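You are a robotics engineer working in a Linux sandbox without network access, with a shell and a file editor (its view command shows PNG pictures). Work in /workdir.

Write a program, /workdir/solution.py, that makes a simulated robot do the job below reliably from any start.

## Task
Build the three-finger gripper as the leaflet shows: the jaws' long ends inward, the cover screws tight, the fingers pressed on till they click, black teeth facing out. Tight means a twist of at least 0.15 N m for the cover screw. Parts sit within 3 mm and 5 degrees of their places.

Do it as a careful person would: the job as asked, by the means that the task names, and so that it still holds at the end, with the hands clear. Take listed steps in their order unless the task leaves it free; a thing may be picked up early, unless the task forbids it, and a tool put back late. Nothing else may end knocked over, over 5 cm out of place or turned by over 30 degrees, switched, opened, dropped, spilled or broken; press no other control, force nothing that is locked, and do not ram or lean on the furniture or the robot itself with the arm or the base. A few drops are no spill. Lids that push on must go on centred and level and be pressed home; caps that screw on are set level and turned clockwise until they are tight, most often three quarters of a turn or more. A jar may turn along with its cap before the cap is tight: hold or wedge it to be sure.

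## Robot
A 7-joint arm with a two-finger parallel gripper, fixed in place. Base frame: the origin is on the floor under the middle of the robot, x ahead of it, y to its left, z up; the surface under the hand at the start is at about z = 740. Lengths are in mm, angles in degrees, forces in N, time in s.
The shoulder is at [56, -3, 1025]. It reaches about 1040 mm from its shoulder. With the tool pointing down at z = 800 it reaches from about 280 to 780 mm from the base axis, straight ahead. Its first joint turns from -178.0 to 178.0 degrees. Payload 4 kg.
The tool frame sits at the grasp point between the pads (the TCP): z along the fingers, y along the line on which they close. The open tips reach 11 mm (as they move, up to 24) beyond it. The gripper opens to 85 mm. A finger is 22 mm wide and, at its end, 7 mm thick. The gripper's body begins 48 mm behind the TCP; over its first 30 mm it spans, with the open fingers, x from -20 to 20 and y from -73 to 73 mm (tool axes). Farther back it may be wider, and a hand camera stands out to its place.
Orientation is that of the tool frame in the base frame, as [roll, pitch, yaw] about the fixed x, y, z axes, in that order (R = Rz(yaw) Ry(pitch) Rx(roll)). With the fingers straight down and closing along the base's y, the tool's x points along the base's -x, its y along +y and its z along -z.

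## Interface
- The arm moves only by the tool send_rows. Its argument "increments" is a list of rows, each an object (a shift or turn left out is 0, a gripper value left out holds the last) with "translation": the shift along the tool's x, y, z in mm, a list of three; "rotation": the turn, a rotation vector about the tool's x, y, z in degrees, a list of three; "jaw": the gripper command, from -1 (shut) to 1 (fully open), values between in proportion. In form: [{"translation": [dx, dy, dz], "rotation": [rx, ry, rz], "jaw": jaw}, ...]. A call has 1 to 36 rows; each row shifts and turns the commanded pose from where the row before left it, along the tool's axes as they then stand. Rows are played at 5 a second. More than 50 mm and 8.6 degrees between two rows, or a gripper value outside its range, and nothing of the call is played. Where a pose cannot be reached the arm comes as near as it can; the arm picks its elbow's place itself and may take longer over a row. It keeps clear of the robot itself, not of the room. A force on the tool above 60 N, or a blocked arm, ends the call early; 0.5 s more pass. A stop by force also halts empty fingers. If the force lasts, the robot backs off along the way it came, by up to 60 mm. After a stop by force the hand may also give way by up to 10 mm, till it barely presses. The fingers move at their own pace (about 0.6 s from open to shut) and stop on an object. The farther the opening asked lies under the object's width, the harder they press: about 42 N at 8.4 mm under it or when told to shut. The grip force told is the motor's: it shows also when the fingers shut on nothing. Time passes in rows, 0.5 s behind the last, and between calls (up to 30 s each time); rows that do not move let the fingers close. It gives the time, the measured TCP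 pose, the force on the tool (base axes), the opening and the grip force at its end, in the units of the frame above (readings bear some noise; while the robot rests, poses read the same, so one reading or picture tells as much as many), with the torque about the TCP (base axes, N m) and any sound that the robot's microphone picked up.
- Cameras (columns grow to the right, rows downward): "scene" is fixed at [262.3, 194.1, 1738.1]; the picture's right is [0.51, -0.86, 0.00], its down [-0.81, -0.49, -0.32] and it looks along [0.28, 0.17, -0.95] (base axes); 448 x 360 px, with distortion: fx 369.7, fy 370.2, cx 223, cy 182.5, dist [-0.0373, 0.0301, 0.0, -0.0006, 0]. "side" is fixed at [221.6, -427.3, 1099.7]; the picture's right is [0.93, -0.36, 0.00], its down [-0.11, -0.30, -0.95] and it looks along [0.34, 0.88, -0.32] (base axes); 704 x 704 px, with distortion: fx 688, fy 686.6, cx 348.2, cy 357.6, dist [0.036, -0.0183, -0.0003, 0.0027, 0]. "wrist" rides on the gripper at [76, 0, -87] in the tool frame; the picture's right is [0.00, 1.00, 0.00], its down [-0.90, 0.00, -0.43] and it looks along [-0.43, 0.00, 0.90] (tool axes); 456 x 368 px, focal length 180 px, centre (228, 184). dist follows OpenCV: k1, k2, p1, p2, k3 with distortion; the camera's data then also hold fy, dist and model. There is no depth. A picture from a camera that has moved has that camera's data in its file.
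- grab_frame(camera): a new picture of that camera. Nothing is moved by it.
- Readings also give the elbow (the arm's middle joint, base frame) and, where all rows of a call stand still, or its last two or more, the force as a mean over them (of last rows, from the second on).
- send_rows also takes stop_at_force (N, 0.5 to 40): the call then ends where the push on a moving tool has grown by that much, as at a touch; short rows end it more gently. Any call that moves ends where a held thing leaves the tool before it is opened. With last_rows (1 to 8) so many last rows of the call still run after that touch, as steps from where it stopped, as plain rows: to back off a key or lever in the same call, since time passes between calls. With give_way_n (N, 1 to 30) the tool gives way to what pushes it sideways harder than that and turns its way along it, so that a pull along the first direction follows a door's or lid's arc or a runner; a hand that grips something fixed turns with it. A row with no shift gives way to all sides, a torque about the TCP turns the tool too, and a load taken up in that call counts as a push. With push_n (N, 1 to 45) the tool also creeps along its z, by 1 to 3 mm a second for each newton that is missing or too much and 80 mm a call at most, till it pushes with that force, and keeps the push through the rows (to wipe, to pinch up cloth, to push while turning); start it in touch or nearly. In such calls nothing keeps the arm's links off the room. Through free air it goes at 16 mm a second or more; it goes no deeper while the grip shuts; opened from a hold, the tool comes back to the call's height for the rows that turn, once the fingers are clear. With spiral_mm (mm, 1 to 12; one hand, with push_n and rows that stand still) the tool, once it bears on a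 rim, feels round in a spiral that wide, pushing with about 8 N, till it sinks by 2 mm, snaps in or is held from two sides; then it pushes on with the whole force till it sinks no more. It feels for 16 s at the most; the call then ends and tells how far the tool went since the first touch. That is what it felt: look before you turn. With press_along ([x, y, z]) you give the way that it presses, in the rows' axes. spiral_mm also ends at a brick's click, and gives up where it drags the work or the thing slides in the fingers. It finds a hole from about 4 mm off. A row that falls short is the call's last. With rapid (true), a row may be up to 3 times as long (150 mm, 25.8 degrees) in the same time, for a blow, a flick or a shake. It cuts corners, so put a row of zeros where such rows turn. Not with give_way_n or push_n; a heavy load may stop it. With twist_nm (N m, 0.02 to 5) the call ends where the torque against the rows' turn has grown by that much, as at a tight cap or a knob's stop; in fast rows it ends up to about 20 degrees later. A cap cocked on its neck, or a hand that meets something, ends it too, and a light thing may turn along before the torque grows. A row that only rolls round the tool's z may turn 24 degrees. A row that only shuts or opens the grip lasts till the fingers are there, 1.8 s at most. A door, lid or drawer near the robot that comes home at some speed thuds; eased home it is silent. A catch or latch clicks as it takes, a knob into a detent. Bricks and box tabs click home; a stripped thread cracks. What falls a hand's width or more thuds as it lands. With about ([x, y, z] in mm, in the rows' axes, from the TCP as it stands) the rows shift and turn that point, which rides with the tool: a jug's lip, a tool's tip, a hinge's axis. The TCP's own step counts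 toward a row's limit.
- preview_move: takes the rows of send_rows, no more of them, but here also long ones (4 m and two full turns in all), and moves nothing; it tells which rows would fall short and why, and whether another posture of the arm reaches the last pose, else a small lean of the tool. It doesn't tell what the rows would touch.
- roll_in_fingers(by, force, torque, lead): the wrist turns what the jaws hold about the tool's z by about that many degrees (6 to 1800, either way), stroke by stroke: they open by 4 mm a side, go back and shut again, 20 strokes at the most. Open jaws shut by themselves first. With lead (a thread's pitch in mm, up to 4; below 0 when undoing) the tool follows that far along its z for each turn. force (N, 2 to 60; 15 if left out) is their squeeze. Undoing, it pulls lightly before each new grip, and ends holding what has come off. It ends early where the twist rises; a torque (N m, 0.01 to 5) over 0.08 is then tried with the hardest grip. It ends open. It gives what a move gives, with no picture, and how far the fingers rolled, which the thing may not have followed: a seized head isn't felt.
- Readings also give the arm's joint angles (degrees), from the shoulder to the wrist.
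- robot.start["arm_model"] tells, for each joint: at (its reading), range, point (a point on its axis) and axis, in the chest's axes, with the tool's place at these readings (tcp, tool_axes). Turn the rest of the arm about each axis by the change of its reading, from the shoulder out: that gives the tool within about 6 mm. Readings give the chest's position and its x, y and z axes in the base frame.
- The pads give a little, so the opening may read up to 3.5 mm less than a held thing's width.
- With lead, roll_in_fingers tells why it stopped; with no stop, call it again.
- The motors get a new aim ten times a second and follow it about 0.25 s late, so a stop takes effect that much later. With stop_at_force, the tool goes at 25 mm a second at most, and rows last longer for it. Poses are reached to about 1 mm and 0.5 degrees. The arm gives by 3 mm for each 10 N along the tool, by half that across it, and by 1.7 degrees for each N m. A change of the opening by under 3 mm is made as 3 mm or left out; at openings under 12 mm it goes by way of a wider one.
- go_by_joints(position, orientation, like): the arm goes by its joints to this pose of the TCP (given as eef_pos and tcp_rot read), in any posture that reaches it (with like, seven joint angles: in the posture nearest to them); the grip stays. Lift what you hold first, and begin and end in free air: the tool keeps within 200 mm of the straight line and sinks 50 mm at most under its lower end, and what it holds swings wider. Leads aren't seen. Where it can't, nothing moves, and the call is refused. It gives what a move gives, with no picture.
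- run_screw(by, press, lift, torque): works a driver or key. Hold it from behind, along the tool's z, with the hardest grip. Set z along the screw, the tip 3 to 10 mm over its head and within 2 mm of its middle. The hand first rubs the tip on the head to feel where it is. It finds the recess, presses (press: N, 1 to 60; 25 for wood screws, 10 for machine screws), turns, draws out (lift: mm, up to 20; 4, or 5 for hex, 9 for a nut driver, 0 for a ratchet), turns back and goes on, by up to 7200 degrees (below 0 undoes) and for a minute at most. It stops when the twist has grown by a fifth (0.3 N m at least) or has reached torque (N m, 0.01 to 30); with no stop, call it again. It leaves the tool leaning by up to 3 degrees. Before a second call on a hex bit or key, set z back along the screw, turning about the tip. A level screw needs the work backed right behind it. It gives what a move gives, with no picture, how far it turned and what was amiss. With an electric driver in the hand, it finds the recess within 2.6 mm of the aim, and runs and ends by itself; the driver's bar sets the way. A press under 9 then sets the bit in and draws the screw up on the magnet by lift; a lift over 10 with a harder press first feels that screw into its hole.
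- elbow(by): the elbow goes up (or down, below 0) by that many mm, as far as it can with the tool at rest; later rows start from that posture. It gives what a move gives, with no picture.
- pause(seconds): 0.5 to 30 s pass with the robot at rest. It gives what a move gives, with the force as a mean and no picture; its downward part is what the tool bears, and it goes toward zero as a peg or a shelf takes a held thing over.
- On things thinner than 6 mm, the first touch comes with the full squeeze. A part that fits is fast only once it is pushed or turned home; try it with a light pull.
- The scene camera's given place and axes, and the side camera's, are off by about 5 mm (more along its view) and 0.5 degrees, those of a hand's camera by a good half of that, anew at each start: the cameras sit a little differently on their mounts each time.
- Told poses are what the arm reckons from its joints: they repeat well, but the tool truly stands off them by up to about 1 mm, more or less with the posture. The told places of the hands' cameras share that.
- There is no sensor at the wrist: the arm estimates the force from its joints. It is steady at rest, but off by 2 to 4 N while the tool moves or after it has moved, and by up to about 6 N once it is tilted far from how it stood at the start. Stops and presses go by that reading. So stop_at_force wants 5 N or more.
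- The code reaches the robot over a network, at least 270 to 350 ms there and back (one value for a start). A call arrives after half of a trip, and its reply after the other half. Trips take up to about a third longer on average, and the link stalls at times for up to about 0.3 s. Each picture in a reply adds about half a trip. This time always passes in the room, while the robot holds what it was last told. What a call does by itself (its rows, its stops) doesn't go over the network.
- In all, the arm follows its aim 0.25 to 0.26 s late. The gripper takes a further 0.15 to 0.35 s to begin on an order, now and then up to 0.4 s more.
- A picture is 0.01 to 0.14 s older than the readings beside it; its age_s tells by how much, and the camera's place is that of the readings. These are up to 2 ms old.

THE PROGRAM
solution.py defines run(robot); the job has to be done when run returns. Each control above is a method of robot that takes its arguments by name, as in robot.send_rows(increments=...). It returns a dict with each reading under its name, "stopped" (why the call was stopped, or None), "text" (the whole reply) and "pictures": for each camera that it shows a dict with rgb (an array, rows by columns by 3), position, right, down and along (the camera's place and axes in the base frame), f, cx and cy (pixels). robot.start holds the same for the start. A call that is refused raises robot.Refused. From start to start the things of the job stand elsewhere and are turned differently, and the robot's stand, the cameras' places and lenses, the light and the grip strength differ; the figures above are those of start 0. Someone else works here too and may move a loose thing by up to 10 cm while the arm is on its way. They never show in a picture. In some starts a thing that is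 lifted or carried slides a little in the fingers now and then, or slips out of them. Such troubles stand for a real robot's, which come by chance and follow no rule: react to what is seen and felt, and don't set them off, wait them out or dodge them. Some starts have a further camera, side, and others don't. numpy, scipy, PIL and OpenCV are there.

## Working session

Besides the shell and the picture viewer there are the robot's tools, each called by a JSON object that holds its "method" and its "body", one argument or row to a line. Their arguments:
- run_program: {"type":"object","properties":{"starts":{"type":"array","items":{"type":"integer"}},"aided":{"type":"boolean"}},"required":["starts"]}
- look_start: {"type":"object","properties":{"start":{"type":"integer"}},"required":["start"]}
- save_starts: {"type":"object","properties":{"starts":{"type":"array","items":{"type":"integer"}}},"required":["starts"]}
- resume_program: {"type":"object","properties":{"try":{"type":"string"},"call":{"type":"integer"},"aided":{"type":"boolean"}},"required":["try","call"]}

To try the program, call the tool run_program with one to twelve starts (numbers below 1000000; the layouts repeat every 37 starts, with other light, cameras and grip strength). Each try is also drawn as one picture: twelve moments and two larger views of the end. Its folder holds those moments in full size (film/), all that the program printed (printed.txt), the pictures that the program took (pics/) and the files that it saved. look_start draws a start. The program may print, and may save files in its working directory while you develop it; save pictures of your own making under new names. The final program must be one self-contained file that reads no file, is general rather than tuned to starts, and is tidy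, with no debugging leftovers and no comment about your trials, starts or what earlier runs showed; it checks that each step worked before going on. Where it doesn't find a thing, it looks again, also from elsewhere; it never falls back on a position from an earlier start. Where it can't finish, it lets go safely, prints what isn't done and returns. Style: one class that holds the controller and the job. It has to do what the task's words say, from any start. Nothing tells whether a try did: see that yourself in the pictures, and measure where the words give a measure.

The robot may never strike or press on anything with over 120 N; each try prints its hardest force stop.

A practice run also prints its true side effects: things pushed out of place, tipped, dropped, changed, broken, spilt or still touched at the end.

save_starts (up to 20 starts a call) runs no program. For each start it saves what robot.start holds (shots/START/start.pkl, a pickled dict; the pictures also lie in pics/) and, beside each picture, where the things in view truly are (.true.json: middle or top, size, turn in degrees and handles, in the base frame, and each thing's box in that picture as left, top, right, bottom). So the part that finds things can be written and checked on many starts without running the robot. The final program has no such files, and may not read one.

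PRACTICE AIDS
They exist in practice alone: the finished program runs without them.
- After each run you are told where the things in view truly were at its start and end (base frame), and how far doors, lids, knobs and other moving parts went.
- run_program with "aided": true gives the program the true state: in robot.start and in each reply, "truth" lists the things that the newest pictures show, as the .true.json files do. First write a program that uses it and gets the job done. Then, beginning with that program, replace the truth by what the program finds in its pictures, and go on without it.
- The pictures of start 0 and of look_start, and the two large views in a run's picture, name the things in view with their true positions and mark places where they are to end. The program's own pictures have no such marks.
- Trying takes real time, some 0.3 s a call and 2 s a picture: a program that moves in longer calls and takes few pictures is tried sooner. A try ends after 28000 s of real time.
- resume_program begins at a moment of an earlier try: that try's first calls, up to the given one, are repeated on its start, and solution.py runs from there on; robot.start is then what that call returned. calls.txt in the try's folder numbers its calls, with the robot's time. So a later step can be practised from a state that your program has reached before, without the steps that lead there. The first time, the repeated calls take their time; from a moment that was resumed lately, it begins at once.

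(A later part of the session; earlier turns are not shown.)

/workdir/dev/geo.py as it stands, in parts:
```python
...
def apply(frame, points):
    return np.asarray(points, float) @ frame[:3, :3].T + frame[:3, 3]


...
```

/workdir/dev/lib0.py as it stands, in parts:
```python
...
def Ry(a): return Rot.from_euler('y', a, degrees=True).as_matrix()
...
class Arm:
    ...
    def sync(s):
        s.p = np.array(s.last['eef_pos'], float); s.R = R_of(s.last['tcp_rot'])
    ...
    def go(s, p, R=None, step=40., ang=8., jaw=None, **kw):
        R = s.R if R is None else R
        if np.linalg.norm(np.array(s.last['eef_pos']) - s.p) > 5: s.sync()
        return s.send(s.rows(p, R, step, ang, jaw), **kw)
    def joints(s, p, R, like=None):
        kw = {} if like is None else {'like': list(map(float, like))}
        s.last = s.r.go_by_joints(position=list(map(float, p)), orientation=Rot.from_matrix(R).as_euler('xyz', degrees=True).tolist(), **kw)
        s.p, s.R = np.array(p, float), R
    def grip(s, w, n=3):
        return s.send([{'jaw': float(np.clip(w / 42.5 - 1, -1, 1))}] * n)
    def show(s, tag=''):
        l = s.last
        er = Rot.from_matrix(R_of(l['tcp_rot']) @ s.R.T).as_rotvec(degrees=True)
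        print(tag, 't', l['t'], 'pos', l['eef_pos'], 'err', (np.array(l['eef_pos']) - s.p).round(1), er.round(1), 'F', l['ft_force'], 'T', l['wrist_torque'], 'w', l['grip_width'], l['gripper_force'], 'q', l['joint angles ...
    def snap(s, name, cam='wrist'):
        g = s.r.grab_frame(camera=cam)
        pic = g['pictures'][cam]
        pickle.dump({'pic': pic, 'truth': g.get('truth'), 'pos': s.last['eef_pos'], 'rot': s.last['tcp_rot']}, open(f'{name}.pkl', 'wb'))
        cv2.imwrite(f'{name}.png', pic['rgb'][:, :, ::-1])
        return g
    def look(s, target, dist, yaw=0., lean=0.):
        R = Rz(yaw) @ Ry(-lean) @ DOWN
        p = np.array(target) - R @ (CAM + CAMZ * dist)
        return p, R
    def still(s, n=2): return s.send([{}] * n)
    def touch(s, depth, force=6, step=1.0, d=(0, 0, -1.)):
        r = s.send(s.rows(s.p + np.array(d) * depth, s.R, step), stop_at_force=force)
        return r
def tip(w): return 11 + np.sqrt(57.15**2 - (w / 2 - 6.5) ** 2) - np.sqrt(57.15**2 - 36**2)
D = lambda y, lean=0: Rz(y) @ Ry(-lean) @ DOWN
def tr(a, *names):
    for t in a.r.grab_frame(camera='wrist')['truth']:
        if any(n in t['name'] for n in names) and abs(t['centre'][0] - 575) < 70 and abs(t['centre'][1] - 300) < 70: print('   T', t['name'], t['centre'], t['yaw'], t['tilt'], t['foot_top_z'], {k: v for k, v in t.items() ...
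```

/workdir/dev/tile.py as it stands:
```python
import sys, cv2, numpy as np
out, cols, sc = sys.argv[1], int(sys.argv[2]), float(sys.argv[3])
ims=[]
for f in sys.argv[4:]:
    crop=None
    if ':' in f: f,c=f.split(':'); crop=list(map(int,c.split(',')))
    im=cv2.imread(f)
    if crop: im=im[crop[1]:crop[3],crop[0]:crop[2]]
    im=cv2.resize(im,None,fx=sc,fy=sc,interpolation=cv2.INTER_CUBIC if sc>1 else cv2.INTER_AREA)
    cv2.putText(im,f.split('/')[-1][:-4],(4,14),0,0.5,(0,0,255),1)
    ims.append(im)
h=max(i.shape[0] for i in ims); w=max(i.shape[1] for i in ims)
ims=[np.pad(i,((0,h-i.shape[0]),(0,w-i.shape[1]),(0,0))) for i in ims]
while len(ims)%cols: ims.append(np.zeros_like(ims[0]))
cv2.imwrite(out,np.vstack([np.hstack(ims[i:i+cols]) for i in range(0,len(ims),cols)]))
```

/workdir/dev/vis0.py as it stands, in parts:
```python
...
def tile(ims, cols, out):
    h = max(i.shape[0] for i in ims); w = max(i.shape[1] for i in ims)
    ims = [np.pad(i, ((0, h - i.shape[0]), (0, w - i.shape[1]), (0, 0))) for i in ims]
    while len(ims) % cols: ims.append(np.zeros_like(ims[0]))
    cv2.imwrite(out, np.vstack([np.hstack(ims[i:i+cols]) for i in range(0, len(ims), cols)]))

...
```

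View /workdir/view/a.png

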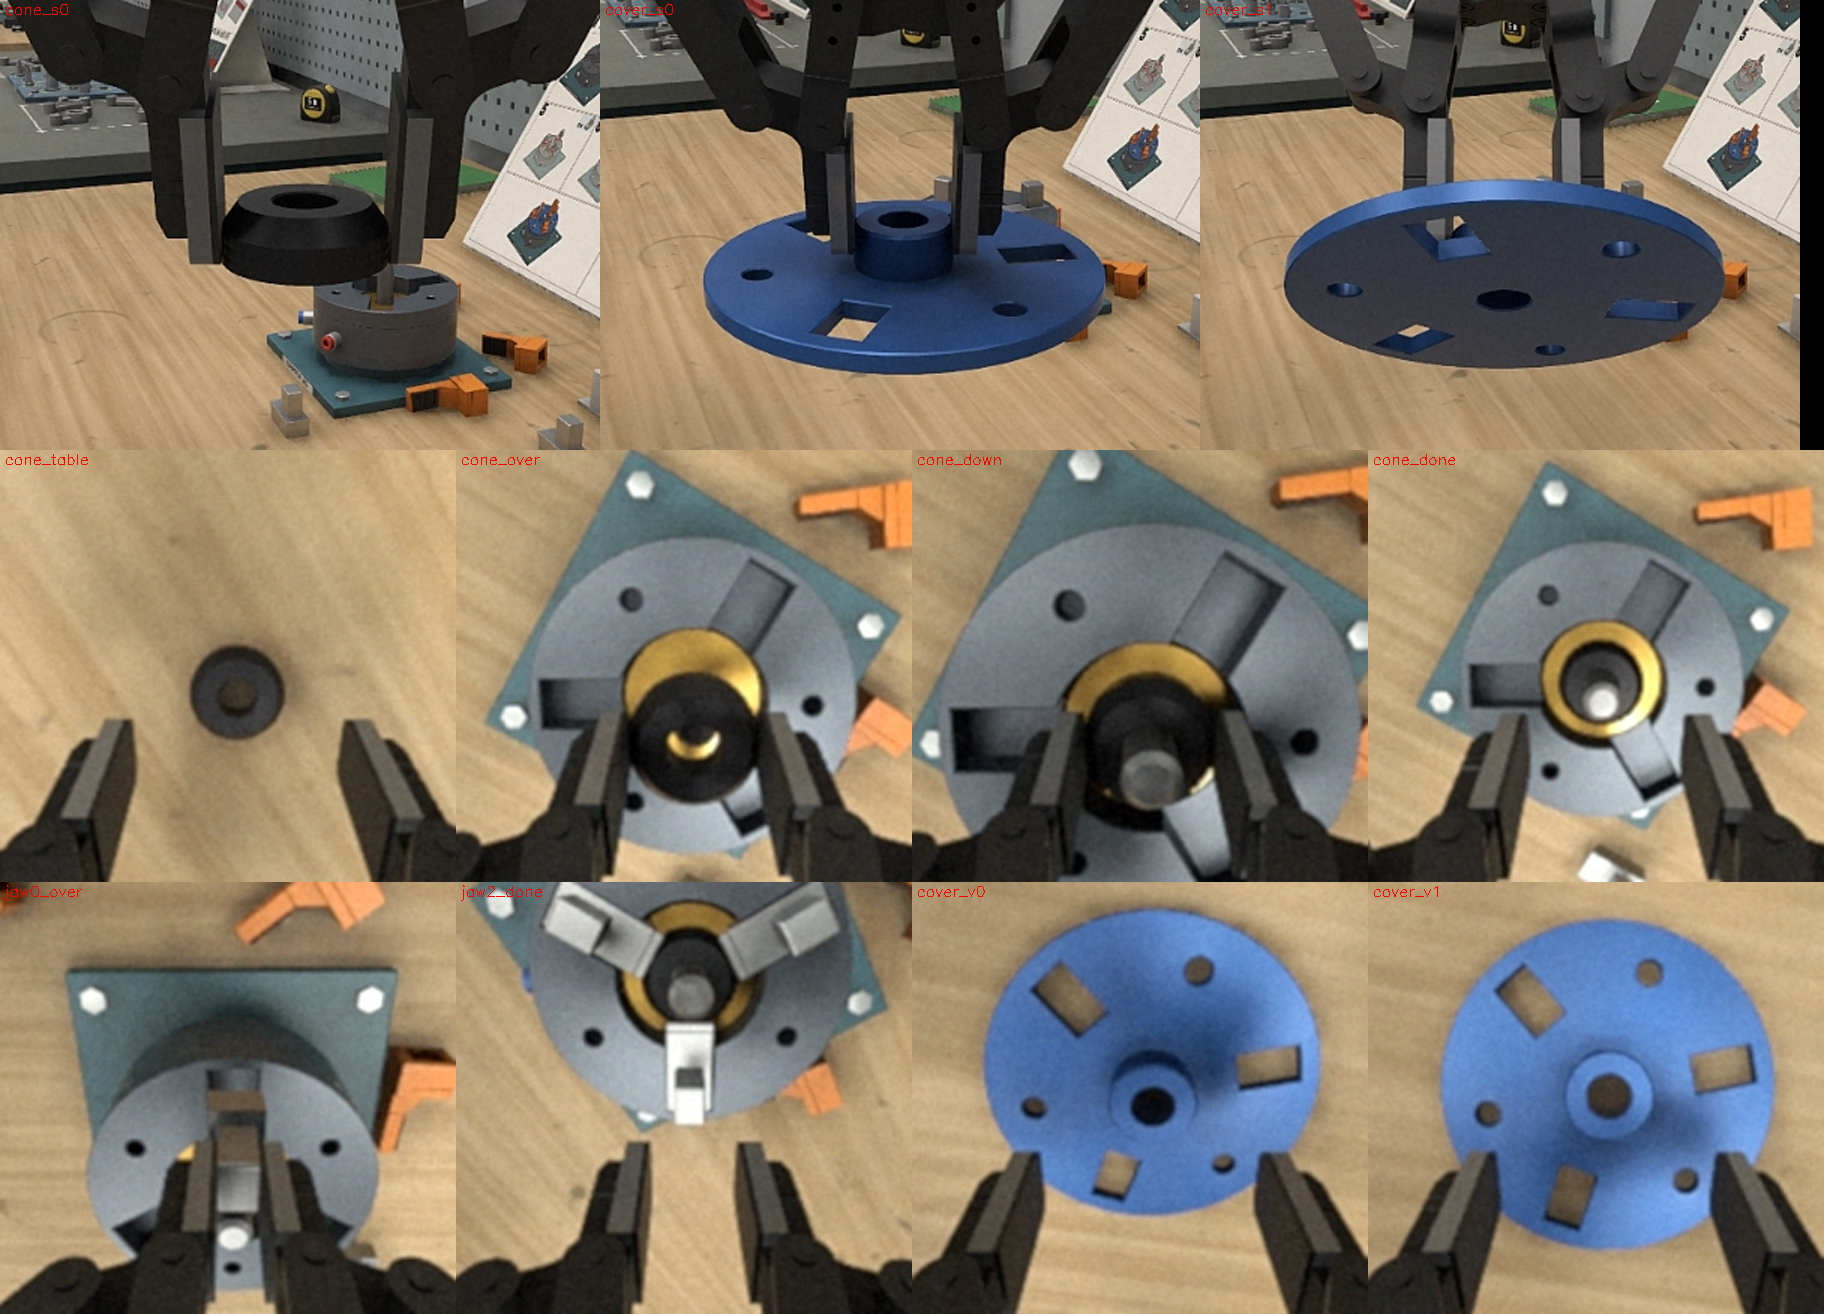

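```bash
cd /workdir; cat dev/lib0.py > solution.py; cat >> solution.py <<'E'

def run(robot):
    a = Arm(robot); a.last = robot.send_rows(increments=[{}]); a.sync()
    a.go([430, 60, 900], D(-170))
    a.joints([450, 100, 920], D(-150), [10, 20, 0, 90, 0, 70, 20]); a.show()
    S = np.array([221.6, -427.3, 1099.7]) + 230 * np.array([0.3361, 0.8846, -0.3232])
    def at(xy, z, w): return np.array([*xy, z]) - a.R[:, 2] * tip(w)
    u = lambda d: np.array([np.cos(np.radians(d)), np.sin(np.radians(d))])
    def pick(xy, z, w, R, op=None, nm=None, up=860):
        a.go([a.p[0], a.p[1], max(a.p[2], up + 24)]); 
        a.go(np.array([*xy, up + 10]) - R[:, 2] * tip(w), R, jaw=(op or w + 20) / 42.5 - 1)
        if nm: a.go(at(xy, z + 50, w)); a.still(); a.snap(nm + '_table')
        a.go(at(xy, z + 20, w)); a.go(at(xy, z, w), step=8); a.grip(0, 2); a.show('grip'); a.go(at(xy, up, w))
    def say(r): print({k: v for k, v in r.items() if k not in ('text', 'truth', 'pictures', 'chest axes', 'chest position', 'elbow')})
    H = np.array((575, 300))
    pick((421, 49), 748, 30, D(-120)); a.go(at(H, 856, 30), D(-171)); a.still(); a.snap('cover_over'); a.go(at(H, 848, 30)); a.touch(36, 8, 2); a.show('cover down'); a.grip(44); a.go(at(H, 880, 30)); a.still(); a.snap('cover_done'); tr(a, 'cover', 'jaw')
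    for k, y in enumerate((142, 106)):
        pick((700, y), 778, 13, D(-180), 26, nm=f'screw{k}')
        P = H + 44 * u((180, 300)[k])
        a.go(at(P, 850, 13), D((-180, -240)[k])); a.still(); a.snap(f'screw{k}_over'); a.go(at(P, 839, 13), step=5); a.touch(20, 6, 1); a.show('screw down'); tr(a, 'screw')
        if k == 0:
            for i in range(2):
                r = robot.roll_in_fingers(by=1800, force=15, torque=0.3, lead=1.25); say(r); a.last = r; a.sync(); tr(a, 'screw')
        a.grip(26); a.go(at(P, 880, 13)); a.still(); a.snap(f'screw{k}_done')
    a.go([600, 100, 920], D(-180))
    pick((700, 8), 838, 18, D(-180), up=930)
    a.go(at(P, 940, 18), D(-200)); a.go(at(P, 838 + 94, 18)); a.still(); a.snap('key_over'); a.snap('key_over_s', 'side')
    r = robot.run_screw(by=7200, press=10, lift=5, torque=0.4); say(r); a.last = r; a.sync(); tr(a, 'screw')
    a.go(a.p + [0, 0, 30]); a.go(at((700, 8), 940, 18), D(-180)); a.go(at((700, 8), 880, 18), step=10); a.touch(45, 8, 3); a.show('key back'); a.grip(50); a.go(a.p + [0, 0, 60])
    a.go([500, 200, 920], D(-183))
    pick((584, 205 + 18), 744, 28, D(-93 - 90), 50, nm='finger')
    a.go([450, 100, 920], D(-110.8))
    for i, R in enumerate([D(-110.8), D(-110.8, 40), D(-110.8, -40), D(-200.8), D(-200.8, 40)]):
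        a.go(S + [0, 0, 40], R); a.still(); a.snap(f'finger_s{i}', 'side')
    a.go(S + [0, 0, 40], D(-180)); a.go([480, -80, 900], D(-180)); a.go(at((480, -80), 750, 28)); a.touch(12, 6); a.grip(50); a.go([480, -80, 850])
    for i, (y, l) in enumerate(((-180, 0), (-180, -25), (-260, 0), (-180, 15), (-90, 0))):
        a.go(*a.look([480, -80, 750], 155, y, l)); a.still(); a.snap(f'finger_v{i}')
    print([t for t in a.snap('x')['truth'] if 'finger' in t['name']])
    a.go([480, -80, 950])
E
```

```text
(no output)
```

{"method": "resume_program", "body": {
  "try": "runs/007_start0",
  "call": 132,
  "aided": true
}}

```text
start 0: the program ran to its end; ended at 598 s after 130 calls; force stops 1, the hardest at 64 N; side effects: none; picture: runs/008_start0/film.png
truly, at the start (base frame, mm): gripper piston middle [459.0, 316.0, 772.0], turned -107.0 degrees; bronze gland ring middle [456.0, 454.0, 744.0], turned -145.0 degrees; wedge cone middle [480.0, 681.0, 747.0], turned -31.0 degrees; gripper cover middle [616.0, 577.0, 750.0], turned -2.0 degrees; base jaw middle [462.0, 225.0, 757.0], turned -91.0 degrees; base jaw middle [359.0, 38.0, 757.0], turned -33.0 degrees; base jaw middle [624.0, 113.0, 757.0], turned -92.0 degrees; gripper finger middle [684.0, 424.0, 750.0], turned -157.0 degrees; cover screw middle [700.0, 142.0, 773.0], turned -90.0 degrees; gripper finger middle [584.0, 205.0, 750.0], turned -93.0 degrees; cover screw middle [700.0, 106.0, 773.0], turned -90.0 degrees; gripper finger middle [678.0, 268.0, 750.0], turned -143.0 degrees; cover screw middle [700.0, 70.0, 773.0], turned -90.0 degrees; yellow t-handle hex key middle [700.0, 8.0, 800.0], turned 180.0 degrees
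truly, at the end (base frame, mm): gripper piston middle [575.0, 300.0, 805.0], turned -107.0 degrees; gripper cover middle [575.0, 299.0, 822.0], turned -90.0 degrees; base jaw middle [557.0, 331.0, 815.0], turned 120.0 degrees; base jaw middle [611.0, 300.0, 815.0], turned 0.0 degrees; base jaw middle [557.0, 269.0, 815.0], turned -120.0 degrees; gripper finger middle [684.0, 424.0, 750.0], turned -157.0 degrees; cover screw middle [531.0, 300.0, 816.0], turned -71.0 degrees; gripper finger middle [584.0, 205.0, 750.0], turned -93.0 degrees; cover screw middle [597.0, 262.0, 822.0], turned -163.0 degrees; gripper finger middle [678.0, 268.0, 750.0], turned -143.0 degrees; cover screw middle [700.0, 70.0, 773.0], turned -90.0 degrees; yellow t-handle hex key middle [700.0, 9.0, 800.0], turned -180.0 degrees
3.1, 63.0, -169.4], 'fingers rolled': 900.0, 'strokes': 6}
   T cover screw [531.0, 300.0, 816.0] -71.0 0 [805.0, 827.0] {}
grip t 406.8 pos [699.9, 105.5, 802.3] err [-0.1 -0.5  0.5] [-0.1 -0.2 -0.3] F [-1.3, 0.5, 2.1] T [-0.02, -0.26, 0.07] w 11.2 42.0 q [10.8, 59.0, 3.7, 55.2, -3.4, 65.7, -7.7]
STOP stopped in row 16: the force on the tool changed by as much as was asked; the commanded pose now lies on the row's line, as far along as the tool got
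screw down t 417.7 pos [596.6, 261.7, 852.0] err [0. 0. 0.] [0. 0. 0.] F [-1.0, 1.4, 0.3] T [-0.12, -0.15, 0.3] w 11.6 41.5 q [34.1, 49.2, 16.9, 68.3, -14.2, 64.5, -76.6]
   T cover screw [531.0, 300.0, 816.0] -71.0 0 [805.0, 827.0] {}
   T cover screw [597.0, 262.0, 822.0] -150.0 0 [811.0, 833.0] {}
grip t 432.1 pos [700.1, 7.5, 861.9] err [ 0.1 -0.5  0.2] [-0.2 -0.1 -0.3] F [-0.8, 0.0, 0.5] T [-0.15, -0.18, 0.15] w 18.0 42.2 q [2.1, 54.1, 3.6, 54.3, -2.9, 71.5, 0.6]
{'stopped': 'the bit has found no recess', 't': 501.8, 'eef_pos': [592.2, 257.1, 936.0], 'tcp_rot': [-177.6, -1.3, 125.2], 'ft_force': [-1.4, 0.1, -1.3], 'mean force': [-2.1, -0.27, 2.94], 'wrist_torque': [-0.12, -0.17, 0.04], 'grip_width': 18.0, 'gripper_force': 41.8, 'joint angles': [3.0, 58.4, -63.6, 57.0, 47.8, 90.1, 73.6], 'turned': 0.0}
   T cover screw [531.0, 300.0, 816.0] -71.0 0 [805.0, 827.0] {}
   T cover screw [597.0, 262.0, 822.0] -149.0 0 [811.0, 833.0] {}
key back t 513.4 pos [700.1, 8.2, 862.0] err [0.1 0.2 3.3] [ 0.1 -0.1  0.1] F [-1.0, -0.2, 4.0] T [0.01, -0.09, 0.15] w 18.0 41.6 q [-13.6, 59.7, -39.4, 53.2, 34.3, 76.5, -17.7]
STOP stopped in row 2: the force on the tool passed its limit at 64 N (the readings are from after the stop); the commanded pose is now the measured one
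grip t 535.3 pos [584.7, 233.2, 819.5] err [1.6 6.7 6.4] [-0.  -0.4  0.3] F [-3.1, 4.8, 9.4] T [-0.05, -0.2, 0.06] w 29.9 27.1 q [1.5, 52.1, -38.2, 80.9, 32.4, 53.2, -47.2]
STOP stopped in row 12: the force on the tool changed by as much as was asked; the commanded pose now lies on the row's line, as far along as the tool got
[{'name': 'gripper finger', 'centre': [684.0, 424.0, 750.0], 'size': [28.0, 22.0, 56.0], 'yaw': -157.0, 'tilt': 93, 'foot_top_z': [738.0, 763.0]}, {'name': 'gripper finger', 'centre': [584.0, 205.0, 750.0], 'size': [28.0, 22.0, 56.0], 'yaw': -93.0, 'tilt': 93, 'foot_top_z': [738.0, 763.0]}, {'name': 'gripper finger', 'centre': [678.0, 268.0, 750.0], 'size': [28.0, 22.0, 56.0], 'yaw': -143.0, 'tilt': 93, 'foot_top_z': [738.0, 763.0]}]
```

```bash
cd /workdir; R=runs/008_start0; grep -v "^\[{" $R/printed.txt | cut -c1-520 | grep -v -E "^(chest|elbow|joint|STOP stopped in row .*: the force on the tool changed)" | head -16;  python3 dev/tile.py view/a.png 4 2.4 $(for n in cover_over cover_done screw0_table screw0_over screw0_done screw1_done key_over; do echo $R/$n.png:133,100,323,280; done) $R/key_over_s.png:340,230,530,410; cat $R/calls.txt | grep -v -E "send_rows|grab"
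```

```text
 t 212.7 pos [450.6, 99.9, 920.0] err [ 0.6 -0.1  0. ] [-0.1  0.2 -0. ] F [-1.7, 0.2, -1.3] T [-0.16, -0.38, 0.09] w 60.0 0.1 q [2.8, 22.2, -15.3, 105.1, 7.1, 53.9, 8.8]
grip t 219.8 pos [420.2, 48.8, 770.8] err [-0.8 -0.2 -0.3] [-0.1 -0.1 -0.1] F [-1.6, 0.9, 0.1] T [-0.17, -0.23, 0.24] w 29.6 41.8 q [-2.1, 36.0, -13.2, 121.8, 19.4, 24.2, 33.4]
cover down t 230.8 pos [575.1, 299.9, 842.7] err [0. 0. 0.] [0. 0. 0.] F [-0.8, -0.4, -1.2] T [-0.03, -0.23, 0.34] w 29.6 41.8 q [27.4, 49.4, -5.5, 68.8, 4.9, 61.9, -24.3]
   T gripper cover [576.0, 300.0, 822.0] -90.0 0 [812.0, 832.0] {}
   T base jaw [557.0, 331.0, 815.0] 120.0 0 [798.0, 832.0] {}
   T base jaw [611.0, 300.0, 815.0] 0.0 0 [798.0, 832.0] {}
   T base jaw [557.0, 269.0, 815.0] -120.0 0 [798.0, 832.0] {}
grip t 245.6 pos [699.6, 141.7, 802.3] err [-0.4 -0.3  0.5] [ 0.3  0.2 -0.1] F [-0.2, 0.9, 1.5] T [-0.05, 0.08, 0.06] w 11.2 42.3 q [11.1, 60.4, -3.0, 52.3, 2.5, 67.4, -13.7]
screw down t 255.8 pos [530.4, 299.9, 852.3] err [0. 0. 0.] [0. 0. 0.] F [-0.8, -0.4, 0.6] T [0.17, -0.09, 0.23] w 11.2 41.5 q [30.5, 44.0, -3.1, 78.0, 2.1, 58.1, -34.0]
   T cover screw [531.0, 300.0, 822.0] -90.0 0 [811.0, 833.0] {}
{'stopped': None, 't': 317.4, 'eef_pos': [531.3, 300.2, 849.4], 'tcp_rot': [179.9, 0.4, -160.8], 'ft_force': [-1.2, -0.6, -0.5], 'mean force': [-1.2, -0.71, -0.48], 'wrist_torque': [0.01, -0.22, 0.09], 'grip_width': 18.4, 'gripper_force': 0.0, 'joint angles': [53.5, 48.2, 39.8, 79.8, -32.4, 63.1, -169.5], 'fingers rolled': 880.0, 'strokes': 6}
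   T cover screw [531.0, 300.0, 819.0] 109.0 0 [808.0, 830.0] {}
{'stopped': None, 't': 388.4, 'eef_pos': [530.7, 300.2, 847.1], 'tcp_rot': [-179.6, 0.6, -161.0], 'ft_force': [-0.5, -0.7, -0.4], 'mean force': [-0.54, -0.54, -0.3], 'wrist_torque': [-0.06, -0.04, 0.08], 'grip_width': 18.4, 'gripper_force': 0.1, 'joint angles': [54.5, 48.7, 41.0, 80.1, -33.1, 63.0, -169.4], 'fingers rolled': 900.0, 'strokes': 6}
   T cover screw [531.0, 300.0, 816.0] -71.0 0 [805.0, 827.0] {}
grip t 406.8 pos [699.9, 105.5, 802.3] err [-0.1 -0.5  0.5] [-0.1 -0.2 -0.3] F [-1.3, 0.5, 2.1] T [-0.02, -0.26, 0.07] w 11.2 42.0 q [10.8, 59.0, 3.7, 55.2, -3.4, 65.7, -7.7]
screw down t 417.7 pos [596.6, 261.7, 852.0] err [0. 0. 0.] [0. 0. 0.] F [-1.0, 1.4, 0.3] T [-0.12, -0.15, 0.3] w 11.6 41.5 q [34.1, 49.2, 16.9, 68.3, -14.2, 64.5, -76.6]
1 5.5 s go_by_joints
135 212.7 s go_by_joints
167 317.4 s roll_in_fingers
169 388.4 s roll_in_fingers
206 501.8 s run_screw
```

View /workdir/view/a.png

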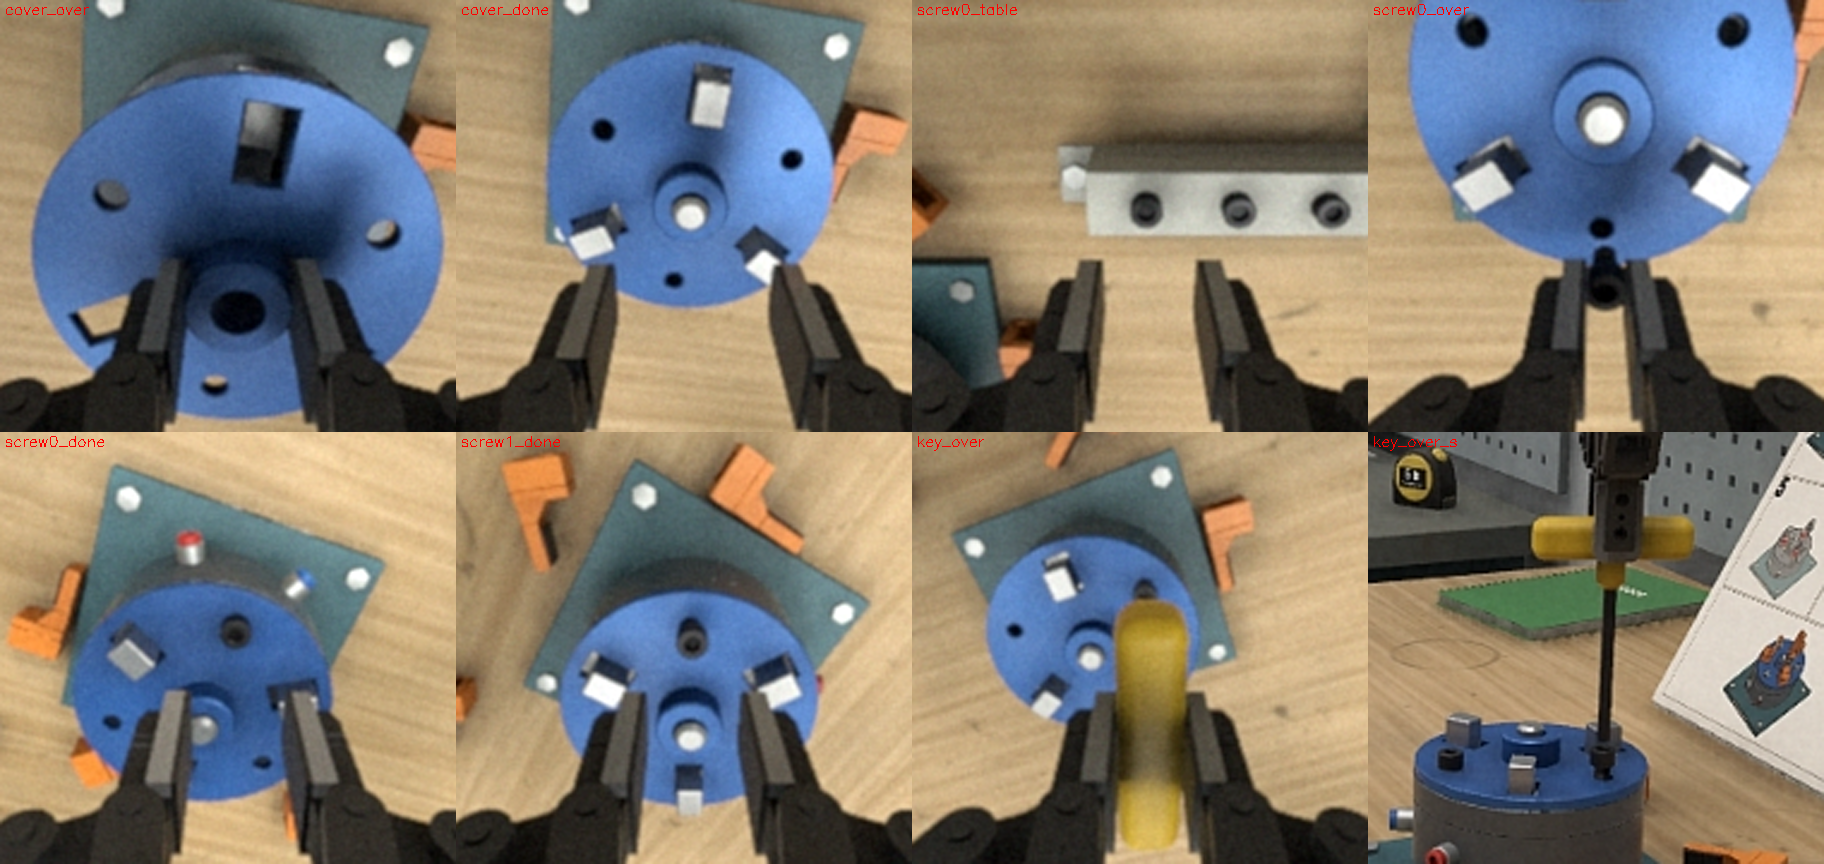

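```bash
cd /workdir
cat >> dev/lib0.py <<'E'
def ik(p, R, sw=0., flip=False):
    S = np.array([60, 0, 1024.7]); L1, L2, L3 = 420.8, 314.3, 309.6
    d = p - L3 * R[:, 2] - S; n = np.linalg.norm(d); u = d / n
    c = (n * n - L1 * L1 - L2 * L2) / (2 * L1 * L2)
    if c > 0.98: return None
    q4 = np.degrees(np.arccos(c)); y = np.cross([0, 0, 1], u); y /= np.linalg.norm(y)
    y = Rot.from_rotvec(u * sw, degrees=True).apply(y)
    z = Rot.from_rotvec(-y * np.arccos((n * n + L1 * L1 - L2 * L2) / (2 * n * L1))).apply(u)
    U = np.c_[np.cross(y, z), y, z]
    a = Rot.from_matrix(U).as_euler('ZYZ', degrees=True)
    b = Rot.from_matrix((U @ Ry(q4)).T @ R @ np.diag([-1., -1, 1])).as_euler('ZYZ', degrees=True)
    if flip: b = np.array([b[0] + 180, -b[1], b[2] + 180])
    return (np.array([a[0], a[1], -a[2], q4, -b[0], b[1], -b[2]]) + 180) % 360 - 180
E
cat dev/lib0.py > solution.py; cat >> solution.py <<'E'

def run(robot):
    a = Arm(robot)
    def J(p, R, **k):
        q = ik(np.array(p, float), R, **k); t = a.last['t']; q0 = np.array(a.last['joint angles']); a.joints(p, R, q); print('want', q.round(), 'dq', np.abs(q - q0).max().round(), 'dt', round(a.last['t'] - t, 1)); a.show('J')
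    S = np.array([209., -276, 1016])
    def at(xy, z, w, R=None): return np.array([*xy, z]) - (a.R if R is None else R)[:, 2] * tip(w)
    u = lambda d: np.array([np.cos(np.radians(d)), np.sin(np.radians(d))])
    def T(name, near):
        ts = [t for t in robot.grab_frame(camera='scene')['truth'] if name in t['name']]
        t = min(ts, key=lambda t: np.linalg.norm(np.array(t['centre'][:2]) - near)); print('  T', t); return t
    C = np.array([381., -92])
    for i, (y, l) in enumerate(((-112, 0), (-112, -25), (-200, 0), (-290, 0), (-40, 0))):
        J(*a.look([*C, 750], 160, y, l)); a.still(); a.snap(f'finger_v{i}')
    G = C + 17 * u(68)
    R = D(-112, -48); a.grip(46)
    J(at(G + 4 * u(68), 830, 28, R), R); a.go(at(G + 4 * u(68), 770, 28)); a.go(at(G + 4 * u(68), 750, 28), step=6); a.still(); a.snap('pre'); a.grip(0, 2); a.show('grip'); a.snap('held')
    a.go(a.p + [0, 0, 120])
    for i, R in enumerate([D(-126, -48), D(-126, 42), D(-216, 42), D(-216, -48), D(-126, -65)]):
        J(S + [0, 0, 20], R); a.still(); a.snap(f'finger_s{i}', 'side')
    P = np.array([400., -150]); R = D(-112, 42)
    J(at(P, 850, 28, R), R); a.go(at(P, 762, 28)); a.touch(20, 6, 1.5); a.show('stand'); a.snap('stand'); a.grip(46); a.go(a.p - 50 * a.R[:, 2]); a.go(a.p + [0, 0, 50])
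    t = T('finger', P); C = np.array(t['centre'][:2])
    for i, (y, l) in enumerate(((-112, 0), (-200, 0), (-290, 0), (-200, 15))):
        J(*a.look([*C, 770], 175, y, l)); a.still(); a.snap(f'up_v{i}')
    gy = t['yaw'] - 180 if t['yaw'] > -90 else t['yaw']
    R = D(gy); a.grip(40)
    J(at(C, 830, 22, R), R); a.go(at(C, 770, 22)); a.go(at(C, 747, 22), step=6); a.grip(0, 2); a.show('grip'); a.go(at(C, 800, 22)); a.still(); a.snap('held2')
    Q = np.array([473., 1]) + 6.3 * u(61)
    a.go(at(Q, 800, 22), D(gy + (61 - t['yaw']) - (180 if 0 else 0))); a.still(); a.snap('over'); a.go(at(Q, 786, 22)); a.still(); a.show()
    a.touch(30, 6, 1.5); a.show('touch'); print(a.last['text'].splitlines()[-1])
    for i in range(6):
        a.go(a.p + [0, 0, -2]); a.show('push'); print([l for l in a.last['text'].splitlines() if 'sound' in l or 'click' in l], list(a.last))
        if a.last['ft_force'][2] > 35: break
    a.go(a.p + [0, 0, 5]); a.grip(40); a.go(a.p + [0, 0, 90]); T('finger', Q); T('jaw', Q); a.snap('done'); a.snap('done_s', 'side')
E
```

```text
(no output)
```

{"method": "run_program", "body": {
  "starts": [19],
  "aided": true
}}

```text
start 19: the program crashed; ended at 84 s after 34 calls; force stops 0; side effects: none; picture: runs/009_start19/film.png
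truly, at the start (base frame, mm): gripper piston middle [703.0, 404.0, 772.0], turned -5.0 degrees; bronze gland ring middle [412.0, 212.0, 744.0], turned -79.0 degrees; wedge cone middle [408.0, 495.0, 747.0], turned -42.0 degrees; gripper cover middle [652.0, 561.0, 750.0], turned 140.0 degrees; base jaw middle [736.0, 168.0, 757.0], turned 37.0 degrees; base jaw middle [437.0, 150.0, 757.0], turned 164.0 degrees; base jaw middle [473.0, 1.0, 757.0], turned 61.0 degrees; gripper finger middle [577.0, 103.0, 750.0], turned 99.0 degrees; cover screw middle [700.0, 42.0, 773.0], turned -90.0 degrees; gripper finger middle [541.0, -118.0, 750.0], turned 139.0 degrees; cover screw middle [700.0, 6.0, 773.0], turned -90.0 degrees; gripper finger middle [381.0, -92.0, 750.0], turned -22.0 degrees; cover screw middle [700.0, -30.0, 773.0], turned -90.0 degrees; yellow t-handle hex key middle [700.0, -92.0, 800.0], turned -180.0 degrees
truly, at the end (base frame, mm): gripper piston middle [703.0, 404.0, 772.0], turned -5.0 degrees; bronze gland ring middle [412.0, 212.0, 744.0], turned -79.0 degrees; wedge cone middle [408.0, 495.0, 747.0], turned -42.0 degrees; gripper cover middle [652.0, 561.0, 750.0], turned 140.0 degrees; base jaw middle [736.0, 168.0, 757.0], turned 37.0 degrees; base jaw middle [437.0, 150.0, 757.0], turned 164.0 degrees; base jaw middle [473.0, 1.0, 757.0], turned 61.0 degrees; gripper finger middle [577.0, 103.0, 750.0], turned 99.0 degrees; cover screw middle [700.0, 42.0, 773.0], turned -90.0 degrees; gripper finger middle [541.0, -118.0, 750.0], turned 139.0 degrees; cover screw middle [700.0, 6.0, 773.0], turned -90.0 degrees; gripper finger middle [395.0, -88.0, 750.0], turned -23.0 degrees; cover screw middle [700.0, -30.0, 773.0], turned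 -90.0 degrees
nt [-52.  40.   0. 119. -48.  60. 159.] dq 50.0 dt 3.5
J t 58.3 pos [382.3, -88.1, 845.7] err [-0.1  0.5  0.1] [-0.  -0.1  0.1] F [1.8, 0.0, 1.3] T [0.05, -0.17, 0.15] w 46.4 0.0 q [-53.2, 40.2, -1.5, 119.0, -46.9, 59.8, 158.6]
grip t 65.0 pos [382.3, -88.8, 765.5] err [-0.1 -0.2 -0.1] [-0.1 -0.   0.1] F [0.2, 0.8, 2.4] T [-0.15, -0.04, 0.0] w 28.1 36.0 q [-59.3, 53.0, -10.1, 118.2, -46.8, 47.2, 163.5]
STOP stopped in row 3: the held thing left the tool; the commanded pose is now the measured one
want [-88.  27.   0.  93. -27. 100. 147.] dq 39.0 dt 3.0
J t 69.9 pos [208.3, -276.1, 1035.9] err [-0.7 -0.1 -0.1] [ 0.  -0.1  0. ] F [0.3, 0.5, 1.6] T [0.02, -0.2, 0.05] w 0.0 28.7 q [-88.4, 26.9, 0.3, 93.2, -27.4, 100.2, 147.9]
want [-22.   4.  -0. 120.  43.  73.  56.] dq 91.0 dt 6.1
J t 77.2 pos [208.7, -275.7, 1036.3] err [-0.3  0.3  0.3] [0.1 0.  0.2] F [-1.5, -0.3, -1.4] T [-0.18, 0.04, -0.14] w 0.0 28.6 q [-27.5, 4.5, -5.7, 119.9, 42.9, 73.6, 56.6]
want [-51.  31.   0.  81.  11. 108.  15.] dq 42.0 dt 3.6
J t 82.1 pos [209.7, -276.2, 1035.9] err [ 0.7 -0.2 -0.1] [-0.2  0.  -0.3] F [-0.5, -0.9, 0.4] T [-0.1, 0.0, 0.03] w 0.0 29.1 q [-51.4, 31.1, 0.4, 81.1, 10.8, 108.3, 15.1]
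Traceback (most recent call last):
  File "solution.py", line 99, in run
    J(S + [0, 0, 20], R); a.still(); a.snap(f'finger_s{i}', 'side')
    ~^^^^^^^^^^^^^^^^^^^
  File "solution.py", line 84, in J
    q = ik(np.array(p, float), R, **k); t = a.last['t']; q0 = np.array(a.last['joint angles']); a.joints(p, R, q); print('want', q.round(), 'dq', np.abs(q - q0).max().round(), 'dt', round(a.last['t'] - t, 1)); a.show('J')
                                                                                                ~~~~~~~~^^^^^^^^^
  File "solution.py", line 40, in joints
    s.last = s.r.go_by_joints(position=list(map(float, p)), orientation=Rot.from_matrix(R).as_euler('xyz', degrees=True).tolist(), **kw)
             ~~~~~~~~~~~~~~~~^^^^^^^^^^^^^^^^^^^^^^^^^^^^^^^^^^^^^^^^^^^^^^^^^^^^^^^^^^^^^^^^^^^^^^^^^^^^^^^^^^^^^^^^^^^^^^^^^^^^^^^^^^^
Refused: it found no way there; nothing moved
```

```bash
cd /workdir; R=runs/009_start19; head -12 $R/printed.txt | cut -c1-220; python3 dev/tile.py view/a.png 4 3.2 $(for n in finger_v0 finger_v1 finger_v2 finger_v3 finger_v4; do echo $R/$n.png:158,120,298,250; done) $R/pre.png:158,160,298,290 $R/held.png:158,160,298,290; cat $R/calls.txt | sed -n 17,24p
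```

```text
want [-17.  27.   0. 126.   0.  26.  85.] dq 233.0 dt 12.5
J t 12.5 pos [377.9, -98.7, 807.3] err [-0.4 -0.  -0.2] [ 0.1 -0.1 -0.2] F [-1.5, -0.9, 0.0] T [0.18, -0.25, 0.18] w 85.0 0.0 q [-18.8, 27.4, -1.5, 126.3, 1.3, 26.2, 84.0]
want [-43.  35.   0. 124. -40.  38. 146.] dq 62.0 dt 4.7
J t 18.4 pos [369.8, -120.7, 799.3] err [ 0.3 -0.1  0.2] [0.1 0.2 0.1] F [-2.6, -0.4, 1.6] T [0.02, -0.3, -0.14] w 85.0 0.0 q [-42.9, 34.6, 0.1, 123.5, -39.3, 38.5, 145.6]
want [-16.  27.   0. 127.   0.  26.  -4.] dq 150.0 dt 9.0
J t 28.6 pos [373.8, -90.1, 807.1] err [-0.4 -0.6 -0.4] [ 0.3 -0.   0.3] F [-0.8, -1.4, 0.1] T [0.19, -0.1, -0.16] w 85.0 0.0 q [-16.3, 26.9, 0.3, 127.3, -1.1, 25.9, -2.2]
want [-15.  27.   0. 126.   0.  27. -95.] dq 93.0 dt 6.0
J t 36.1 pos [383.5, -85.5, 807.6] err [ 0.  -0.3  0.1] [-0.1 -0.2  0. ] F [-2.0, -1.4, 0.8] T [0.22, -0.37, -0.17] w 85.0 0.0 q [-13.2, 27.3, 2.3, 126.2, -2.2, 26.3, -92.8]
want [-16.  28.   0. 125.   0.  27. 156.] dq 249.0 dt 13.9
J t 51.2 pos [386.2, -96.4, 807.7] err [-0.3  0.2  0.2] [ 0.2 -0.1 -0.2] F [-0.7, -0.8, 0.4] T [0.0, -0.11, -0.02] w 85.0 0.1 q [-18.6, 27.9, -2.3, 125.0, 1.9, 27.0, 154.6]
want [-52.  40.   0. 119. -48.  60. 159.] dq 50.0 dt 3.5
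J t 58.3 pos [382.3, -88.1, 845.7] err [-0.1  0.5  0.1] [-0.  -0.1  0.1] F [1.8, 0.0, 1.3] T [0.05, -0.17, 0.15] w 46.4 0.0 q [-53.2, 40.2, -1.5, 119.0, -46.9, 59.8, 158.6]
17 58.3 s go_by_joints
18 59.5 s send_rows
19 61.1 s send_rows
20 62.4 s send_rows
21 62.7 s grab_frame
22 65.0 s send_rows
23 65.3 s grab_frame
24 66.9 s send_rows
```

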